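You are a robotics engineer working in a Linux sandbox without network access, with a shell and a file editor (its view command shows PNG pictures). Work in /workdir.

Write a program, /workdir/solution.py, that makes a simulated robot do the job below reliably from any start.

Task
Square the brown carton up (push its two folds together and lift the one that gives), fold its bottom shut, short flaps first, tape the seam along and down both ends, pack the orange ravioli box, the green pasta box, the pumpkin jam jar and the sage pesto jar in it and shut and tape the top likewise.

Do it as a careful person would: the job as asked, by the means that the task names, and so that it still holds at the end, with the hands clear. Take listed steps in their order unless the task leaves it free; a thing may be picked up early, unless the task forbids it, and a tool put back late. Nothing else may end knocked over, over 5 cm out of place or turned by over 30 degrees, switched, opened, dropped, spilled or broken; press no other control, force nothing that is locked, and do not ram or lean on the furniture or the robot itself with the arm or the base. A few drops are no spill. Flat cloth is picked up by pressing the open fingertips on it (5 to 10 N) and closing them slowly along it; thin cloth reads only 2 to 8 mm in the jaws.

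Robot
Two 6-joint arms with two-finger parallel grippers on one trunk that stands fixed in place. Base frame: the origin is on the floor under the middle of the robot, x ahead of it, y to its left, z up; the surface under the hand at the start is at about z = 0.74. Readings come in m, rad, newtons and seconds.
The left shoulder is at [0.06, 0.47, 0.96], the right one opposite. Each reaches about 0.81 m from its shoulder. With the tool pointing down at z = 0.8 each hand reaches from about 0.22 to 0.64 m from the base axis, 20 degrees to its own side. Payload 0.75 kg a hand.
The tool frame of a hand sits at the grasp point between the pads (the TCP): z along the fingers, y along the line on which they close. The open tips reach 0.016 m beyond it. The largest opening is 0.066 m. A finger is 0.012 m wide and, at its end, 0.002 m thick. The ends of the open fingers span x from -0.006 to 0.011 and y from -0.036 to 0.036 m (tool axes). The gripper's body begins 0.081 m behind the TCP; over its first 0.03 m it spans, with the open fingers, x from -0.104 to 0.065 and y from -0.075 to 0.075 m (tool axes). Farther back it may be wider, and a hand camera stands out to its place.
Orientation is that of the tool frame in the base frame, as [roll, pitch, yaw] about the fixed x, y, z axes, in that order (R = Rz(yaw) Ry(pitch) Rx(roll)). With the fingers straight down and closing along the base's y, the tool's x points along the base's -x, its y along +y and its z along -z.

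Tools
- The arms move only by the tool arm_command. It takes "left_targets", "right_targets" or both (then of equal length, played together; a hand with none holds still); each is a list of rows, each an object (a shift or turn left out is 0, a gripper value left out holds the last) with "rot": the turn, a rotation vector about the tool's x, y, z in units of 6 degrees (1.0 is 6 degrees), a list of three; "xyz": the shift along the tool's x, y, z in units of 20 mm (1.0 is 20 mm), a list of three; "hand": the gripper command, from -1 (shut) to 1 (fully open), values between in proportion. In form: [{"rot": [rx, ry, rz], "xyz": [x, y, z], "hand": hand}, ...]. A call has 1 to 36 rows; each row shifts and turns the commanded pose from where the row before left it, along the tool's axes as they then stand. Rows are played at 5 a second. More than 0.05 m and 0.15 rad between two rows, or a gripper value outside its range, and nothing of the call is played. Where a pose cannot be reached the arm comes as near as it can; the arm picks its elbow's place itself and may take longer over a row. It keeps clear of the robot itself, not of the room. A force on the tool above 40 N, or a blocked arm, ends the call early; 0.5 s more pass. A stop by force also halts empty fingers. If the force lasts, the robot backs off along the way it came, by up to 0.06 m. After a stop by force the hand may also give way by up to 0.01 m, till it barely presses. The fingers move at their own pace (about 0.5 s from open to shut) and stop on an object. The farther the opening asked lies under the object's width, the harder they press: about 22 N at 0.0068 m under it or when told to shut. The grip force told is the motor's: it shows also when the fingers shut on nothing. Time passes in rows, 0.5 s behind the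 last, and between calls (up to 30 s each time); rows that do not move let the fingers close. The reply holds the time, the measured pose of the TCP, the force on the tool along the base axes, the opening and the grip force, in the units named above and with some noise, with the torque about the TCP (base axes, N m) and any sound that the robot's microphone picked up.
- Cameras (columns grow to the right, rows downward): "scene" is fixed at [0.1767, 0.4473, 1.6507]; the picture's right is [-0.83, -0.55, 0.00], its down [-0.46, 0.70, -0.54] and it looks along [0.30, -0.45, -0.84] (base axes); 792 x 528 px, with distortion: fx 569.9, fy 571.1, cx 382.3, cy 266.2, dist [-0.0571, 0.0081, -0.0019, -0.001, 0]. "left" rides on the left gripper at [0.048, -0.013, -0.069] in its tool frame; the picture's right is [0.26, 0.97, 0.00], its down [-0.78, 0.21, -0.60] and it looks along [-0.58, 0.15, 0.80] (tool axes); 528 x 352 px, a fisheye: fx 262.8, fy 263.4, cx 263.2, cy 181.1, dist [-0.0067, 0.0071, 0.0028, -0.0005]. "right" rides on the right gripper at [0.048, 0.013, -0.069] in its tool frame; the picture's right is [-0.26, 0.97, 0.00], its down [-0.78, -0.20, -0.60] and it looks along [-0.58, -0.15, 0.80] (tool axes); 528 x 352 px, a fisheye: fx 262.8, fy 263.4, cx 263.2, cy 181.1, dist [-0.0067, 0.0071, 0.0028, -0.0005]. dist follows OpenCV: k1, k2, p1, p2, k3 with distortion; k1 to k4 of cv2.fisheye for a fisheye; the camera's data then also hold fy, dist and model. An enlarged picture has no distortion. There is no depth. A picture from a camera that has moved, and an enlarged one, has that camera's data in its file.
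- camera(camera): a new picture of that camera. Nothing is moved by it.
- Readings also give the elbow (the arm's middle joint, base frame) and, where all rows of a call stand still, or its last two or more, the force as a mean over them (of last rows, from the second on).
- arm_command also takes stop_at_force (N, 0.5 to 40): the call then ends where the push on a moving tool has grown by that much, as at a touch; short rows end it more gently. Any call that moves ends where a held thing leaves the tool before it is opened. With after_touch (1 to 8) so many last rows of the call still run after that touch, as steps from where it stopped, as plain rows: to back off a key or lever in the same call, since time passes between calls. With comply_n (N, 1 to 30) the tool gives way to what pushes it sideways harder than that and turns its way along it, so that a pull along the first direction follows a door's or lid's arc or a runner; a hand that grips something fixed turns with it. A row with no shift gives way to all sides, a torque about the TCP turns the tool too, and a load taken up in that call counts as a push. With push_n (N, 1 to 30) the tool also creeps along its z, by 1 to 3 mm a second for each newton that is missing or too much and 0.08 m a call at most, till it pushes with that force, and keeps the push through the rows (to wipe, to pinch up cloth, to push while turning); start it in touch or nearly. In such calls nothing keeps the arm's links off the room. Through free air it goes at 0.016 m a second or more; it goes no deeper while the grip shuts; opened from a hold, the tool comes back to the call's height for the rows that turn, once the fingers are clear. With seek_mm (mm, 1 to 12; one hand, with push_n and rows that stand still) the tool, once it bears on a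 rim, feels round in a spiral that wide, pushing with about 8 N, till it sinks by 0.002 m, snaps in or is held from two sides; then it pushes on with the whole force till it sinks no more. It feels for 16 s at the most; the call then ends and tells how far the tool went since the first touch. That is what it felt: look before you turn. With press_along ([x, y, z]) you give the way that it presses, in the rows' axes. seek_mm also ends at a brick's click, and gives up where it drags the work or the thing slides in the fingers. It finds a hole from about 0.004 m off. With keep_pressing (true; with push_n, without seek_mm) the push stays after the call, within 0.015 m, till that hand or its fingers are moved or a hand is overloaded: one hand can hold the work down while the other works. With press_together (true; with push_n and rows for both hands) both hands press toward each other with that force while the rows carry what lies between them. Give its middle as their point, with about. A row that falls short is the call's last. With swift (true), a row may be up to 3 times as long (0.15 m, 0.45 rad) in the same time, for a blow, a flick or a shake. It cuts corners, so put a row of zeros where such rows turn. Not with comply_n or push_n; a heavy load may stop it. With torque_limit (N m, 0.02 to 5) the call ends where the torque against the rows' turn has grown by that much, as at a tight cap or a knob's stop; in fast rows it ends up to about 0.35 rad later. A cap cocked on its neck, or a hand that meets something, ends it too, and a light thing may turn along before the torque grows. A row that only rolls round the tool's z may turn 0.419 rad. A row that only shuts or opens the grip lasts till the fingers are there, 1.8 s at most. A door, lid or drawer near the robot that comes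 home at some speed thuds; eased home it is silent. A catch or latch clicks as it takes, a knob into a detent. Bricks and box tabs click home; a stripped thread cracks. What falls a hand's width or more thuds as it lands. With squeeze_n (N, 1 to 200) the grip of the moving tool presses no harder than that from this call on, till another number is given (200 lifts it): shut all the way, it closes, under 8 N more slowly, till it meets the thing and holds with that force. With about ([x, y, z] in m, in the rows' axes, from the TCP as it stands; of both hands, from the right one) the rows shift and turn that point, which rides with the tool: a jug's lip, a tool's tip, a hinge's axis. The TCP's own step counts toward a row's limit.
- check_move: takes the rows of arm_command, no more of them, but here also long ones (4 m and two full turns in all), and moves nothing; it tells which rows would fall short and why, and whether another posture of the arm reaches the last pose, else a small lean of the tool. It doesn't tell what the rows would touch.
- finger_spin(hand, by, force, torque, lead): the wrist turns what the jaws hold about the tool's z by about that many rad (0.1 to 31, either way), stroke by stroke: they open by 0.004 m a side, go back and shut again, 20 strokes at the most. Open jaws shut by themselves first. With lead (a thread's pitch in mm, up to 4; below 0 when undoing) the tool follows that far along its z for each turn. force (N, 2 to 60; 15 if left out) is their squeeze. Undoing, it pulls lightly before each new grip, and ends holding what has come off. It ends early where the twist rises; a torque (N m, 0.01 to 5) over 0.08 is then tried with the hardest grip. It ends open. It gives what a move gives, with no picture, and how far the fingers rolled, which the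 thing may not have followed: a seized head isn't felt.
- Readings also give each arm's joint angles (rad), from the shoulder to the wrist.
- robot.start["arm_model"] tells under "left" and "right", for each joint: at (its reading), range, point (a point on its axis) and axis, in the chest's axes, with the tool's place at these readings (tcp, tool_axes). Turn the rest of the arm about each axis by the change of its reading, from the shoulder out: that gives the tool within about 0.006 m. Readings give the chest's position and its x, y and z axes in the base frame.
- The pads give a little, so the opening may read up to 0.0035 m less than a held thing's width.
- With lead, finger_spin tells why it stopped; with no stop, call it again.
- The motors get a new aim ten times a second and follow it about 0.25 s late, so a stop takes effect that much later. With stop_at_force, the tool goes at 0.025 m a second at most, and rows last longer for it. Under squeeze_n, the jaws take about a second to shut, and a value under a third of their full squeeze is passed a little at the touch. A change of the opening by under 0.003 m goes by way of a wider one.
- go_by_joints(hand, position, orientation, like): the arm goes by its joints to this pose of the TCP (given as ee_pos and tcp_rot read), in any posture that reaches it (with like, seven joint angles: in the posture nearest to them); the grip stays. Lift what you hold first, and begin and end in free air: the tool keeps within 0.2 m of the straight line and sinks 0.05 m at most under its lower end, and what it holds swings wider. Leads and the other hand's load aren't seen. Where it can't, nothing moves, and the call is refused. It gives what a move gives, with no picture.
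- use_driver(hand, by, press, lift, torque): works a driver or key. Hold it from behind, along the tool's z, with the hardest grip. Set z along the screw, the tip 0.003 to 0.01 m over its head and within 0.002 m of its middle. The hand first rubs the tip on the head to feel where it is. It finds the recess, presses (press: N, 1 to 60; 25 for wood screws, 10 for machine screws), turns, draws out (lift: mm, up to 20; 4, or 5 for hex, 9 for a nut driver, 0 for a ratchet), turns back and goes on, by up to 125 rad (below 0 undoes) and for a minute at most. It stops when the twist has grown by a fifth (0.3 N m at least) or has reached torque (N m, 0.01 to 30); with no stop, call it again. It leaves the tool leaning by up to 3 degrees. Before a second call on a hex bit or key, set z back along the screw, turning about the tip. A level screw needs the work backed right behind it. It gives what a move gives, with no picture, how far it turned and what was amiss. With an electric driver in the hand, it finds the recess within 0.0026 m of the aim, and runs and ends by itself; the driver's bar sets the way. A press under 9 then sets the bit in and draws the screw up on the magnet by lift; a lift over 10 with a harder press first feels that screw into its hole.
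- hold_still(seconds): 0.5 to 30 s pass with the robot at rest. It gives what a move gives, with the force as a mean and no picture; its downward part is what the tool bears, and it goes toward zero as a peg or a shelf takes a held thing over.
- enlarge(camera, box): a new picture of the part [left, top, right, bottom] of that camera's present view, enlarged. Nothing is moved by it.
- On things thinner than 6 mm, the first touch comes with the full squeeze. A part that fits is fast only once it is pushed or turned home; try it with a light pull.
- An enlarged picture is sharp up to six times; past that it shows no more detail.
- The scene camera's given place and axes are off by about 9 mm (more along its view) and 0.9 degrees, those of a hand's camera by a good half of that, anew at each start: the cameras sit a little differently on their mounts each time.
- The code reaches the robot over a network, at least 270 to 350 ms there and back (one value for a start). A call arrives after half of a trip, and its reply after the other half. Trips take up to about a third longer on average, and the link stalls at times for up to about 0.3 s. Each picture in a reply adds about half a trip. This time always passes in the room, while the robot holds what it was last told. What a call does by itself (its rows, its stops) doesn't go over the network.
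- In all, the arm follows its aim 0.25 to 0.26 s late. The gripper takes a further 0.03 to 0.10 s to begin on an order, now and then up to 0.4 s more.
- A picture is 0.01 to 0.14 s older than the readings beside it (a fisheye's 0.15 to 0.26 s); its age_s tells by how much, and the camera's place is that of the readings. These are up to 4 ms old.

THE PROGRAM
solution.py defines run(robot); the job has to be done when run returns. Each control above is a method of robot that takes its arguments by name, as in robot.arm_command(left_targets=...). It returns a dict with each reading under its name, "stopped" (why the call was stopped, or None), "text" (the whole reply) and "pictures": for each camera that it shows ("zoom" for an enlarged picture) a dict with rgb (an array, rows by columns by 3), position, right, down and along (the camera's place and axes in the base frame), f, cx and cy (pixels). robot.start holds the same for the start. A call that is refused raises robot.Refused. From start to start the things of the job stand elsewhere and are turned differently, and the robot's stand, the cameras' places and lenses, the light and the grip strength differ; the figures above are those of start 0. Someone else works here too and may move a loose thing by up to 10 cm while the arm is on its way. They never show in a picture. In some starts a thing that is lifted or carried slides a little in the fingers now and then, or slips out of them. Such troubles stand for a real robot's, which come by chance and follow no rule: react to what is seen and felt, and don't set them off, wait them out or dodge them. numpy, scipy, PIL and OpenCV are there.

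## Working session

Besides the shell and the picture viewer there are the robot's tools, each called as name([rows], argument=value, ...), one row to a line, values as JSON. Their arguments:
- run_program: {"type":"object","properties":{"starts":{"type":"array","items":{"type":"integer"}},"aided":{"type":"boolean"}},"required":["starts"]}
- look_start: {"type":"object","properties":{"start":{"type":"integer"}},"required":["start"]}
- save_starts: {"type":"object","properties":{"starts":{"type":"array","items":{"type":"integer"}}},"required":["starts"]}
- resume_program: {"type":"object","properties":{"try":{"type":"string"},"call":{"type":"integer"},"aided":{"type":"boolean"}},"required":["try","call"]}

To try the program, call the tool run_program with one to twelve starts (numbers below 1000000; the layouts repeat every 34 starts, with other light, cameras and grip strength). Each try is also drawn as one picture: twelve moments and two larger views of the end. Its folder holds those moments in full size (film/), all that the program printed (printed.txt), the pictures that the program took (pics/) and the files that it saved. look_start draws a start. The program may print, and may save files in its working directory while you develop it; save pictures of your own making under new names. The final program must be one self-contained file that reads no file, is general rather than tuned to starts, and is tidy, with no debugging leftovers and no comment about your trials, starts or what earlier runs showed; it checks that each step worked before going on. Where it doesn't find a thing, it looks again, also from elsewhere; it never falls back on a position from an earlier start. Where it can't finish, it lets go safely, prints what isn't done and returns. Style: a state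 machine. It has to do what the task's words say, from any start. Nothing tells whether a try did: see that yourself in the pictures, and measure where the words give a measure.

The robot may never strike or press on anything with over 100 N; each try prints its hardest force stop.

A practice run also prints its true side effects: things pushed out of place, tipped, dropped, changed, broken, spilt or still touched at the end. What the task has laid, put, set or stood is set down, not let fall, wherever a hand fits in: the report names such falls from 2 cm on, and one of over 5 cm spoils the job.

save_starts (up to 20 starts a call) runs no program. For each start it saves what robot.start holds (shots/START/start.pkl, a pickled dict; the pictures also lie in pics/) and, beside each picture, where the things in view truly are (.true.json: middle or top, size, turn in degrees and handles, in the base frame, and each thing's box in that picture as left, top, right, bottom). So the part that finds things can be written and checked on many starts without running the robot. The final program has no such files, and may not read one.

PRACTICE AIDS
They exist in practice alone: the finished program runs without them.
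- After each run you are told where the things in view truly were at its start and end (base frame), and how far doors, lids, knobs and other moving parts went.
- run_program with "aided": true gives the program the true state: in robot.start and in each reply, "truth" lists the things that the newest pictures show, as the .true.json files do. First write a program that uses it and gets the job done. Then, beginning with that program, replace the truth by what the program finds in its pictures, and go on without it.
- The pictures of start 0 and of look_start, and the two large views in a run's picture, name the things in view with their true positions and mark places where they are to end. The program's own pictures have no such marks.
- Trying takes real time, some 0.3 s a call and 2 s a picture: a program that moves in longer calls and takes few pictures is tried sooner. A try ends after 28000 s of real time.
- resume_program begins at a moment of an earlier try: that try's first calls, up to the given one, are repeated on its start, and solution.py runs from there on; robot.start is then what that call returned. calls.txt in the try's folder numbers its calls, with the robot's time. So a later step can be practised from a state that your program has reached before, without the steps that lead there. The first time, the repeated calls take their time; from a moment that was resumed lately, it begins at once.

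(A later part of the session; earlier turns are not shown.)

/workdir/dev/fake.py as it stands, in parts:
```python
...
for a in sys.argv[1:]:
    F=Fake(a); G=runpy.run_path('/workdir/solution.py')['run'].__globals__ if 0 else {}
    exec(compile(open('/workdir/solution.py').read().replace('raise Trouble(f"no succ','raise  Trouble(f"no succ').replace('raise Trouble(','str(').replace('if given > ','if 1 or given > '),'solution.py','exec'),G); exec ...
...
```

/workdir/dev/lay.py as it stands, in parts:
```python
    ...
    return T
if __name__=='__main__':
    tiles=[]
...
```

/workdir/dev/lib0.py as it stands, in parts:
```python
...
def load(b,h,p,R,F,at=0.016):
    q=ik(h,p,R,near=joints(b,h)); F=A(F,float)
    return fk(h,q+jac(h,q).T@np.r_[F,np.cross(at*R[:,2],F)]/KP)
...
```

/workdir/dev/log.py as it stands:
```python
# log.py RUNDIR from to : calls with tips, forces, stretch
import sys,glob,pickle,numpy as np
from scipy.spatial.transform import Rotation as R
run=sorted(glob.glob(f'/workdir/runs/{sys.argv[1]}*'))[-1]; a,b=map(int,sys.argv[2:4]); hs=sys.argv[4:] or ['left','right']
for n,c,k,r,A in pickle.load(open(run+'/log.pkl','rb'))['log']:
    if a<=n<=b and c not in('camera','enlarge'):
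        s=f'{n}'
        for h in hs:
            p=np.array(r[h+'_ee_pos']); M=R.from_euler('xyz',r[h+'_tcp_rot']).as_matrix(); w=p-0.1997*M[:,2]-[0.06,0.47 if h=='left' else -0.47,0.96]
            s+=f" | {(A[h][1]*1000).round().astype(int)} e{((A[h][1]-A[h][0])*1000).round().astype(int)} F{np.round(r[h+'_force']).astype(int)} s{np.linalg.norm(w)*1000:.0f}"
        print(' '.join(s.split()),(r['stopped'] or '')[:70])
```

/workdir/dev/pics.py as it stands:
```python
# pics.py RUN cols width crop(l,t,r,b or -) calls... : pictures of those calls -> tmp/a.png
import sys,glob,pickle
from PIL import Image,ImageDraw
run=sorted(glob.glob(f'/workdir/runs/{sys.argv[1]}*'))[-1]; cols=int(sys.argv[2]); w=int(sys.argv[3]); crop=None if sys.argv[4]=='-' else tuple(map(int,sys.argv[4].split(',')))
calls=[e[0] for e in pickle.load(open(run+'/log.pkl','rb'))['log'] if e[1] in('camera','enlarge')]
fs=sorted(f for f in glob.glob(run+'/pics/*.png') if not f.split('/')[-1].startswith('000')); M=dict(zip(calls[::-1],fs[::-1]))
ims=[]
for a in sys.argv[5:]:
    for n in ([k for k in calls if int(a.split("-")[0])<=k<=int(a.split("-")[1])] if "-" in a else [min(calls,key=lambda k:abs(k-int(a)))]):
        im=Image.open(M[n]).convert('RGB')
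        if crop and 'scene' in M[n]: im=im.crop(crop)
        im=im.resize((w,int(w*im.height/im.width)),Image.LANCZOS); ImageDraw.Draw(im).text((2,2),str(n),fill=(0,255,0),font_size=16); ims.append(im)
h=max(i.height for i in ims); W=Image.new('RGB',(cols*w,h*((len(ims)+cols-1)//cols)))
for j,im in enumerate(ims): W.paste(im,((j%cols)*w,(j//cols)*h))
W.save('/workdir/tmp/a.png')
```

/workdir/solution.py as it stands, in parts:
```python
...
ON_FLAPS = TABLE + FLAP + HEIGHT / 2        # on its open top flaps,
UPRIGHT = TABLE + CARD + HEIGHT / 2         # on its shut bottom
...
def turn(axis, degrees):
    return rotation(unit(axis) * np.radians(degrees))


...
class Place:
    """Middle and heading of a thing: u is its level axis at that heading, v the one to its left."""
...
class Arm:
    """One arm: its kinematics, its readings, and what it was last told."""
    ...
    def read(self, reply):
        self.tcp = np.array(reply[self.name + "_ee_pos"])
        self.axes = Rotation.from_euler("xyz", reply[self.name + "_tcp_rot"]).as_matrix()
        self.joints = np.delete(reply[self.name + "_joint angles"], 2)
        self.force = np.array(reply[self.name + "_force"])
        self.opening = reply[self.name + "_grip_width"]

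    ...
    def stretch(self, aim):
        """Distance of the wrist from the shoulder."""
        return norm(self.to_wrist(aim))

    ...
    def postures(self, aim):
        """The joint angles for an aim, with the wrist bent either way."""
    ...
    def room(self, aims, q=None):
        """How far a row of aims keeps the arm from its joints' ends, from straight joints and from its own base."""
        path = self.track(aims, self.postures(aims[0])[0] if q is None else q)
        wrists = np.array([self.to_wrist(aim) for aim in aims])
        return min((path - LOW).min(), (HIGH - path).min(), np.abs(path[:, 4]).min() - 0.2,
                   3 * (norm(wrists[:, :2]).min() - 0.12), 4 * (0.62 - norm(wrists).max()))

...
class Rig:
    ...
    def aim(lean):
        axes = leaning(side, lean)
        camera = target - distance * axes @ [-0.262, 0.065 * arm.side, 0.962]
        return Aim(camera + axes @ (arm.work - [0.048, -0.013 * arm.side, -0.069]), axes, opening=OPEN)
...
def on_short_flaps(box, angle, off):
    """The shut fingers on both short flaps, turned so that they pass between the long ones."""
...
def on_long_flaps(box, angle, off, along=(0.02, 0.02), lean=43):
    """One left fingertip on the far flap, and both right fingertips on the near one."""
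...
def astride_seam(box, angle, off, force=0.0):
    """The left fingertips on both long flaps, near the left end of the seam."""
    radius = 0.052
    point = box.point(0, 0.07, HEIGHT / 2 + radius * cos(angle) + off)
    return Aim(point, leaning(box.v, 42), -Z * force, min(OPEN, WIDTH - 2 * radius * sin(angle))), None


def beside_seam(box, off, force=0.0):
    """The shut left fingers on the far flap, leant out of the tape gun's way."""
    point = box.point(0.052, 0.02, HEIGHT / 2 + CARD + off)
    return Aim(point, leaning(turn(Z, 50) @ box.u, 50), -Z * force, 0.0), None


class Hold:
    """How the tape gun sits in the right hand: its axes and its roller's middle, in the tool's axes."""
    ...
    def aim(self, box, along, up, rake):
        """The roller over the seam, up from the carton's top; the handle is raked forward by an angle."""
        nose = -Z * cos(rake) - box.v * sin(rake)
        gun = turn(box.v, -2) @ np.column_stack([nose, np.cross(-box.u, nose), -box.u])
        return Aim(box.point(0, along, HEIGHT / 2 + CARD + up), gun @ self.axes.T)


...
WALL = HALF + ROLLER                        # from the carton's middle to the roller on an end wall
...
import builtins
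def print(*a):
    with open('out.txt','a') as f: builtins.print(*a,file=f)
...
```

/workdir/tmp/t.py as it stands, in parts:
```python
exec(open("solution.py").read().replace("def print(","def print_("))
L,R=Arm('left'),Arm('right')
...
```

View /workdir/tmp/a.png

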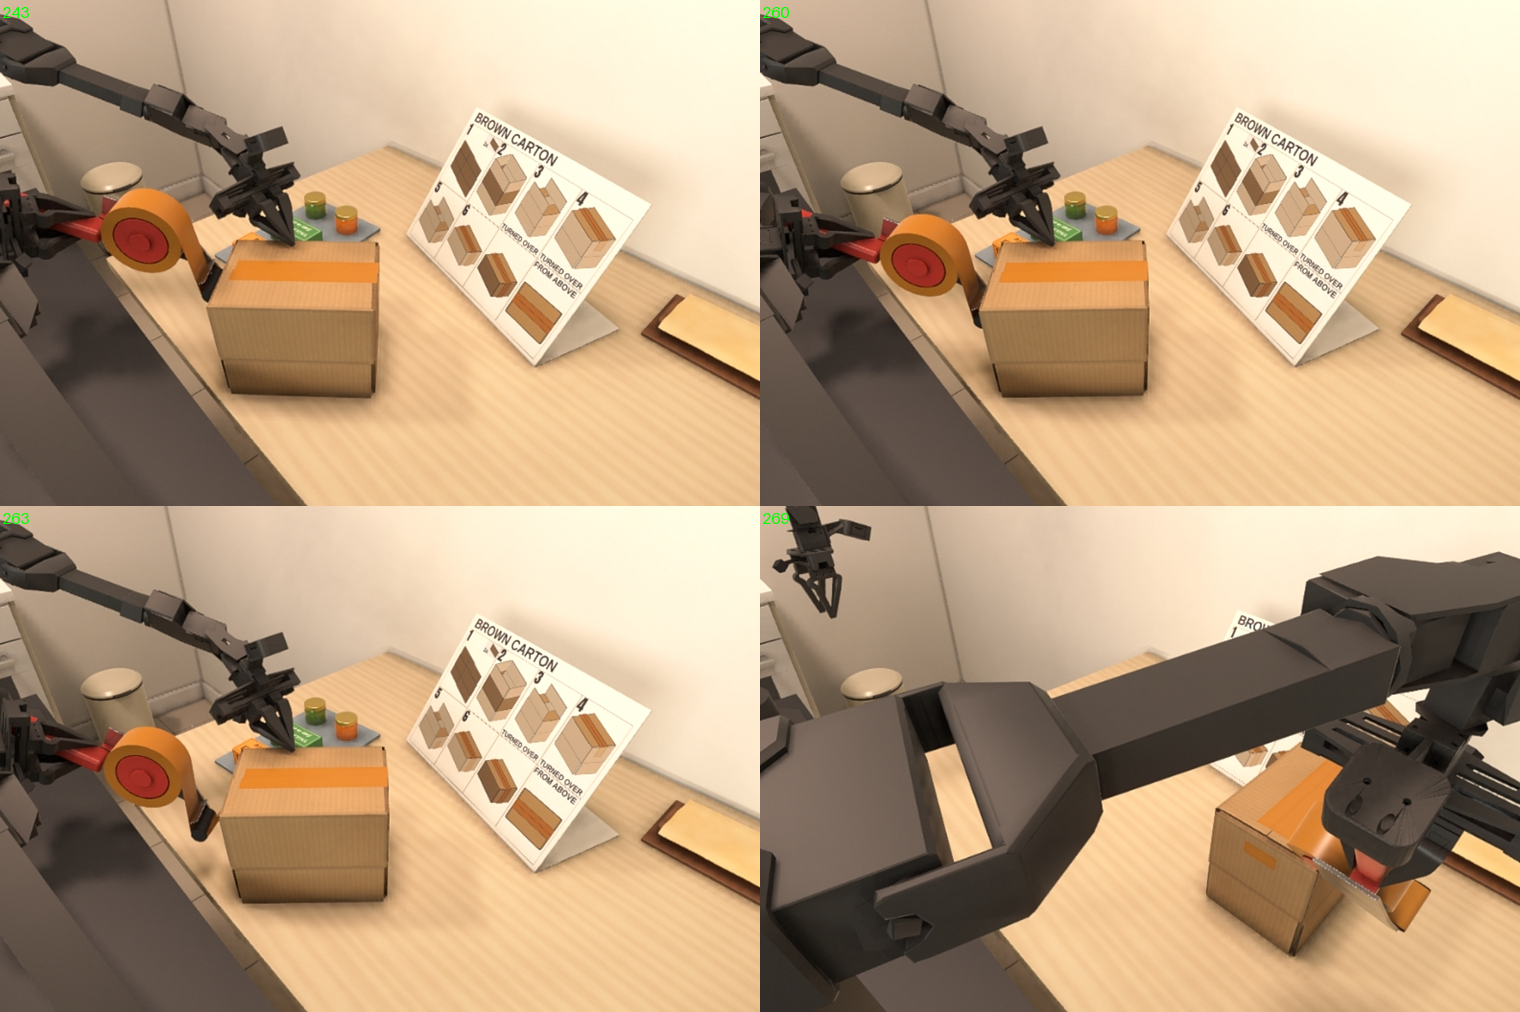

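```bash
cd /workdir
cat > dev/reachtape.py <<'E'
exec(open("/workdir/solution.py").read().replace("def print(","def print_("))
L,R=Arm('left'),Arm('right')
H=Hold(turn(Z,180)@turn(Y,47)@np.diag([-1.,1,-1]),[0.135,0.040,0.142]); R.work=H.roller
def info(a,aim):
    q=a.postures(aim)[0]; low=(aim.point+(np.array([[x,y,z] for x,y,z in [(-.022,-.075,-.09),(-.022,.075,-.09),(.022,-.075,-.09),(.022,.075,-.09),(-.112,0,-.11),(.065,0,-.08),(0,0,-.2)]])-a.work)@aim.axes.T)
    return f"s{a.stretch(aim)*1000:.0f} r{a.room([aim]):.2f} z{(low[:,2].min()*1000):.0f}"
if __name__=='__main__':
  for z in (UPRIGHT,ON_FLAPS):
   for c,psi in (((.38,-.13),45),((.38,-.15),35),((.38,-.15),25),((.33,-.13),35),((.40,-.18),40)):
    b=Place([*c,z],psi); print(round(z,3),c,psi,'| left',*[f'{L.stretch(a)*1000:.0f}' for a in (astride_seam(b,90,0)[0],beside_seam(b,0)[0],on_long_flaps(b,0,0.03,(0.06,0))[0],on_short_flaps(b,140,0)[0])])
    print('    start',*[f'{r}:'+info(R,H.aim(b,-WALL-.02,-.048,r)) for r in(-20,-35,-50)],sep=' | ')
    print('    top  ',*[f'{v},{r}:'+info(R,H.aim(b,v,.012,r)) for v,r in((-.1,12),(0,12),(.11,12),(.11,25))],sep=' | ')
    print('    far  ',*[f'{r}:'+info(R,H.aim(b,WALL+.02,-.035,r)) for r in(45,55,65)],sep=' | ')
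E
python3 dev/reachtape.py
```

```text
0.794 (0.38, -0.13) 45 | left 481 506 482 542
    start | -20:s453 r0.67 z980 | -35:s493 r0.51 z933 | -50:s531 r0.35 z868
    top   | -0.1,12:s403 r0.34 z1070 | 0,12:s402 r0.42 z1070 | 0.11,12:s429 r0.60 z1070 | 0.11,25:s454 r0.66 z1064
    far   | 45:s508 r0.45 z960 | 55:s534 r0.34 z923 | 65:s559 r0.25 z883
0.794 (0.38, -0.15) 35 | left 488 549 520 553
    start | -20:s400 r0.62 z980 | -35:s433 r0.75 z933 | -50:s468 r0.58 z868
    top   | -0.1,12:s383 r0.38 z1070 | 0,12:s398 r0.52 z1070 | 0.11,12:s442 r0.71 z1070 | 0.11,25:s477 r0.57 z1064
    far   | 45:s545 r0.30 z960 | 55:s574 r0.18 z923 | 65:s601 r0.08 z883
0.794 (0.38, -0.15) 25 | left 486 582 550 551
    start | -20:s346 r0.47 z980 | -35:s369 r0.71 z933 | -50:s399 r0.75 z868
    top   | -0.1,12:s377 r0.49 z1070 | 0,12:s412 r0.65 z1070 | 0.11,12:s472 r0.59 z1070 | 0.11,25:s516 r0.41 z1064
    far   | 45:s598 r0.09 z960 | 55:s630 r-0.04 z923 | 65:s659 r-0.15 z883
0.794 (0.33, -0.13) 35 | left 451 502 475 515
    start | -20:s354 r0.55 z980 | -35:s382 r0.75 z933 | -50:s415 r0.71 z868
    top   | -0.1,12:s364 r0.44 z1070 | 0,12:s392 r0.57 z1070 | 0.11,12:s447 r0.69 z1070 | 0.11,25:s489 r0.52 z1064
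    far   | 45:s567 r0.21 z960 | 55:s598 r0.09 z923 | 65:s627 r-0.03 z883
0.794 (0.4, -0.18) 40 | left 528 571 543 591
    start | -20:s447 r0.69 z980 | -35:s488 r0.53 z933 | -50:s528 r0.37 z868
    top   | -0.1,12:s389 r0.34 z1070 | 0,12:s385 r0.41 z1070 | 0.11,12:s410 r0.59 z1070 | 0.11,25:s435 r0.74 z1064
    far   | 45:s487 r0.53 z960 | 55:s514 r0.43 z923 | 65:s539 r0.33 z883
0.865 (0.38, -0.13) 45 | left 493 515 505 553
    start | -20:s481 r0.56 z1052 | -35:s511 r0.44 z1005 | -50:s539 r0.32 z939
    top   | -0.1,12:s449 r0.58 z1142 | 0,12:s448 r0.61 z1142 | 0.11,12:s472 r0.59 z1142 | 0.11,25:s493 r0.51 z1135
    far   | 45:s529 r0.36 z1031 | 55:s549 r0.29 z995 | 65:s567 r0.21 z954
0.865 (0.38, -0.15) 35 | left 500 557 541 564
    start | -20:s431 r0.75 z1052 | -35:s454 r0.67 z1005 | -50:s477 r0.57 z939
    top   | -0.1,12:s431 r0.54 z1142 | 0,12:s445 r0.60 z1142 | 0.11,12:s484 r0.54 z1142 | 0.11,25:s514 r0.42 z1135
    far   | 45:s565 r0.22 z1031 | 55:s588 r0.13 z995 | 65:s609 r0.04 z954
0.865 (0.38, -0.15) 25 | left 497 589 570 563
    start | -20:s382 r0.59 z1052 | -35:s393 r0.71 z1005 | -50:s409 r0.83 z939
    top   | -0.1,12:s426 r0.52 z1142 | 0,12:s457 r0.65 z1142 | 0.11,12:s512 r0.43 z1142 | 0.11,25:s551 r0.28 z1135
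    far   | 45:s616 r0.02 z1031 | 55:s643 r-0.09 z995 | 65:s666 r-0.18 z954
0.865 (0.33, -0.13) 35 | left 464 511 498 527
    start | -20:s388 r0.61 z1052 | -35:s405 r0.75 z1005 | -50:s425 r0.78 z939
    top   | -0.1,12:s414 r0.47 z1142 | 0,12:s439 r0.57 z1142 | 0.11,12:s489 r0.52 z1142 | 0.11,25:s526 r0.38 z1135
    far   | 45:s586 r0.14 z1031 | 55:s612 r0.03 z995 | 65:s634 r-0.06 z954
0.865 (0.4, -0.18) 40 | left 539 578 563 602
    start | -20:s474 r0.58 z1052 | -35:s507 r0.45 z1005 | -50:s536 r0.34 z939
    top   | -0.1,12:s436 r0.56 z1142 | 0,12:s433 r0.55 z1142 | 0.11,12:s455 r0.64 z1142 | 0.11,25:s475 r0.58 z1135
    far   | 45:s509 r0.44 z1031 | 55:s529 r0.36 z995 | 65:s547 r0.29 z954
```

```bash
cd /workdir && python3 - <<'E'
import pickle,glob,numpy as np,json
S={}
for f in sorted(glob.glob('runs/*/log.pkl')):
    st=int(f.split('start')[1].split('/')[0])%34
    try: log=pickle.load(open(f,'rb'))['log']
    except Exception: continue
    for e in log[:60]:
        if not isinstance(e,tuple) or len(e)<4 or not isinstance(e[3],dict): continue
        for t in e[3].get('truth',[]):
            if t['name'] in('carton leaflet','red tape gun'): S.setdefault(st,{}).setdefault(t['name'],t)
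for s in range(34):
    T={t['name']:t for t in json.load(open(f'shots/{s}/pics/000_scene.true.json'))['things']}
    if 'carton leaflet' in T: S.setdefault(s,{})['carton leaflet']=T['carton leaflet']
    if s in S:
        c=T.get('brown carton left wall'); l=S[s].get('carton leaflet'); g=S[s].get('red tape gun')
        print(s,'lw',c['centre'][:2],l and (l['centre'],l['yaw'],l['size']),g and (g['centre'][:2],g['yaw']))
E
```

```text
0 lw [0.503, -0.103] ([0.745, -0.18, 0.873], -90.0, [0.42, 0.193, 0.265]) ([0.445, -0.49], 0.0)
1 lw [0.331, -0.129] ([0.676, -0.268, 0.873], -105.0, [0.42, 0.193, 0.265]) ([0.343, -0.604], 5.0)
5 lw [0.348, -0.085] None ([0.368, -0.483], 5.0)
9 lw [0.44, -0.04] None ([0.51, -0.399], 6.0)
14 lw [0.358, 0.004] ([0.758, -0.047, 0.873], -107.0, [0.42, 0.193, 0.265]) ([0.453, -0.438], 9.0)
23 lw [0.32, -0.23] ([0.701, -0.276, 0.873], -108.0, [0.42, 0.193, 0.265]) ([0.326, -0.602], 9.0)
24 lw [0.436, -0.104] ([0.819, -0.229, 0.873], -91.0, [0.42, 0.193, 0.265]) ([0.464, -0.515], 13.0)
27 lw [0.407, -0.076] None ([0.425, -0.534], 2.0)
30 lw [0.474, -0.075] ([0.75, -0.205, 0.873], -96.0, [0.42, 0.193, 0.265]) ([0.419, -0.542], -20.0)
31 lw [0.331, -0.13] ([0.709, -0.199, 0.873], -92.0, [0.42, 0.193, 0.265]) None
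```

```bash
cd /workdir && python3 - <<'E'
import pickle,numpy as np
for n,c,k,r,A in pickle.load(open('runs/053_start5/log.pkl','rb'))['log']:
    if 473<=n<=490:
        t=[t['centre'] for t in r.get('truth',[]) if t['name']=='pumpkin jam jar']
        print(n,c,k.get('camera',''),r.get('clock'),np.round(A['left'][1],3),t if c=='camera' else '')
E
grep -il "moved\|slip" runs/053*/printed.txt runs/053*/calls.txt; python3 dev/pics.py 053_start5 3 528 - 3 4 7 8 78 79 143 144 476
```

```text
473 arm_command  889.3 [0.267 0.42  1.05 ] 
474 arm_command  892.9 [ 0.31  -0.024  1.052] 
475 camera left None [ 0.31  -0.024  1.052] [[0.311, 0.156, 0.772]]
476 camera right None [ 0.31  -0.024  1.052] [[0.311, 0.156, 0.772]]
477 camera scene None [ 0.31  -0.024  1.052] [[0.311, 0.156, 0.772]]
478 arm_command  897.1 [0.257 0.277 1.075] 
479 camera left None [0.257 0.277 1.075] [[0.311, 0.156, 0.772]]
480 arm_command  899.6 [0.267 0.419 1.051] 
481 arm_command  902.2 [0.315 0.157 0.987] 
482 arm_command  904.1 [0.311 0.156 0.877] 
483 camera left None [0.311 0.156 0.877] [[0.311, 0.156, 0.772]]
484 arm_command  906.1 [0.31  0.156 0.822] 
485 camera left None [0.31  0.156 0.822] [[0.299, 0.21, 0.772]]
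486 arm_command  908.4 [0.299 0.211 0.806] 
487 arm_command  910.3 [0.3   0.211 0.778] 
488 arm_command  912.4 [0.3   0.211 0.778] 
489 camera scene None [0.3   0.211 0.778] [[0.304, 0.214, 0.772]]
490 camera scene None [0.3   0.211 0.778] [[0.304, 0.214, 0.772]]
```

View /workdir/tmp/a.png

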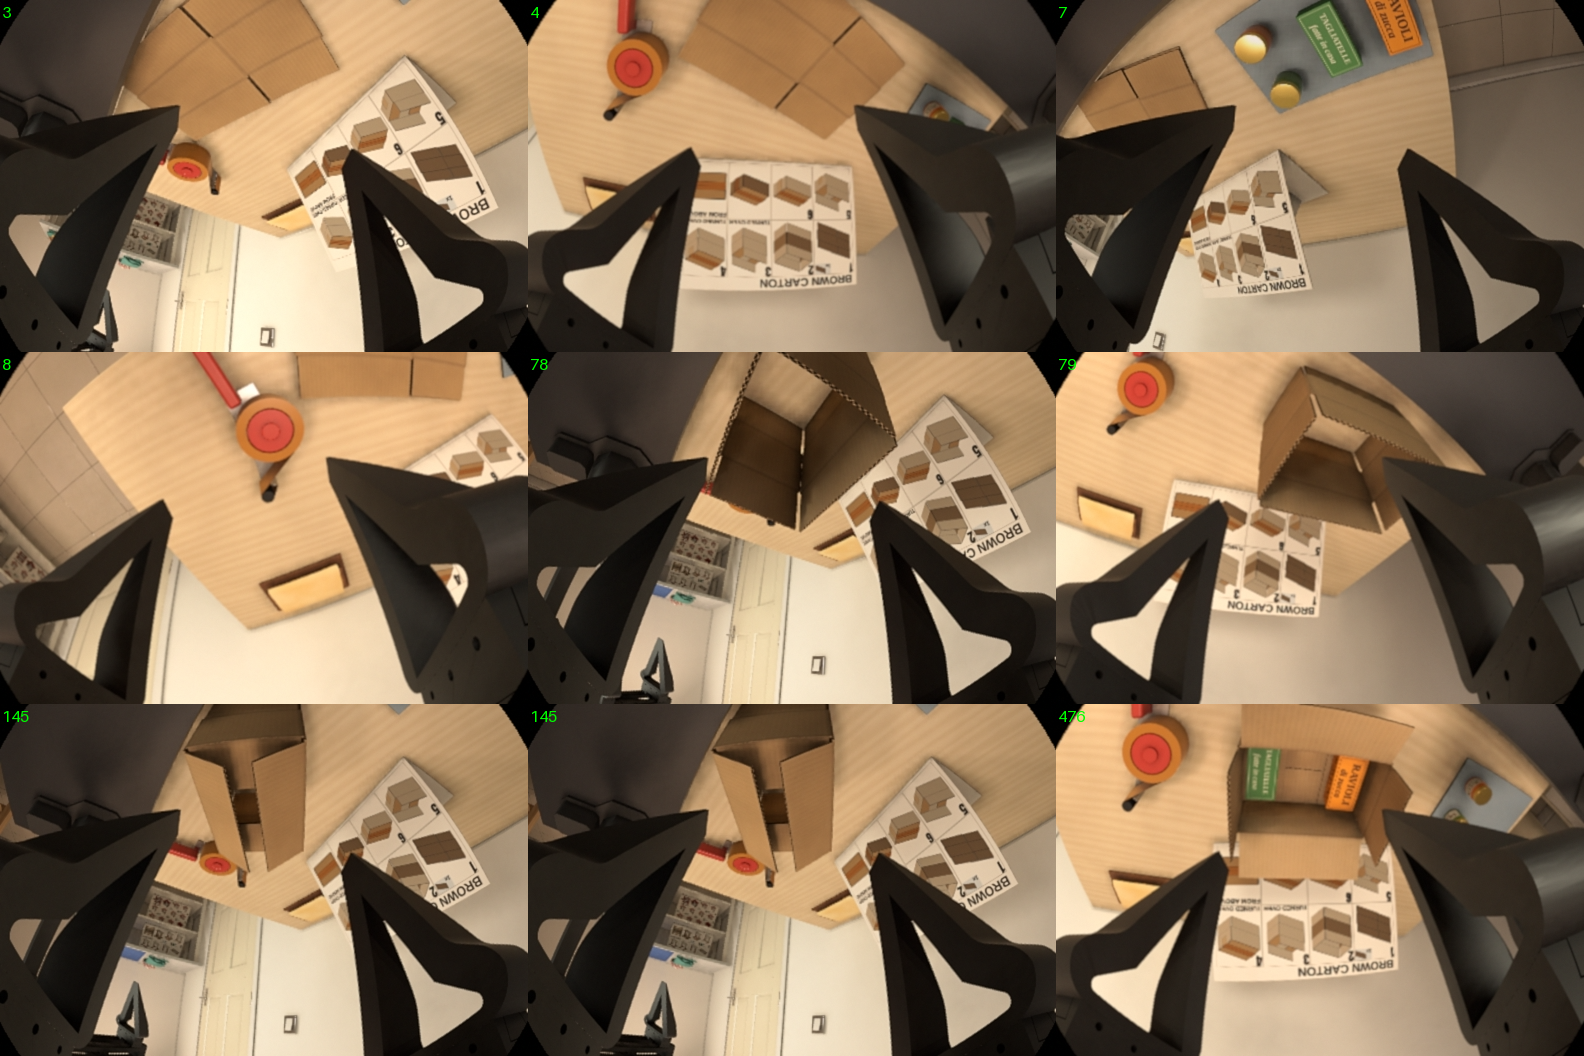

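```bash
cd /workdir && python3 dev/log.py 053_start24 404 413 right; python3 dev/pics.py 053_start24 3 528 - 402 405 409 414 418 419
```

```text
404 | [368 19 806] e[ 0 -3 -4] F[ -8 -15 0] s570 
406 | [368 22 796] e[-1 0 1] F[-6 -9 2] s571 
407 | [373 25 767] e[1 3 1] F[-4 -6 2] s573 
408 | [373 26 767] e[2 4 1] F[-10 -15 2] s574 
410 | [373 25 984] e[ 1 3 -6] F[ 7 12 -2] s587 
411 | [ 374 -173 999] e[-1 3 9] F[-7 -5 -4] s439 stopped in row 6 (right hand): the held thing left the tool; the comma
412 | [ 371 -172 1005] e[-2 2 6] F[8 7 1] s437 
413 | [ 375 -174 854] e[0 2 7] F[ 2 3 -5] s384 
```

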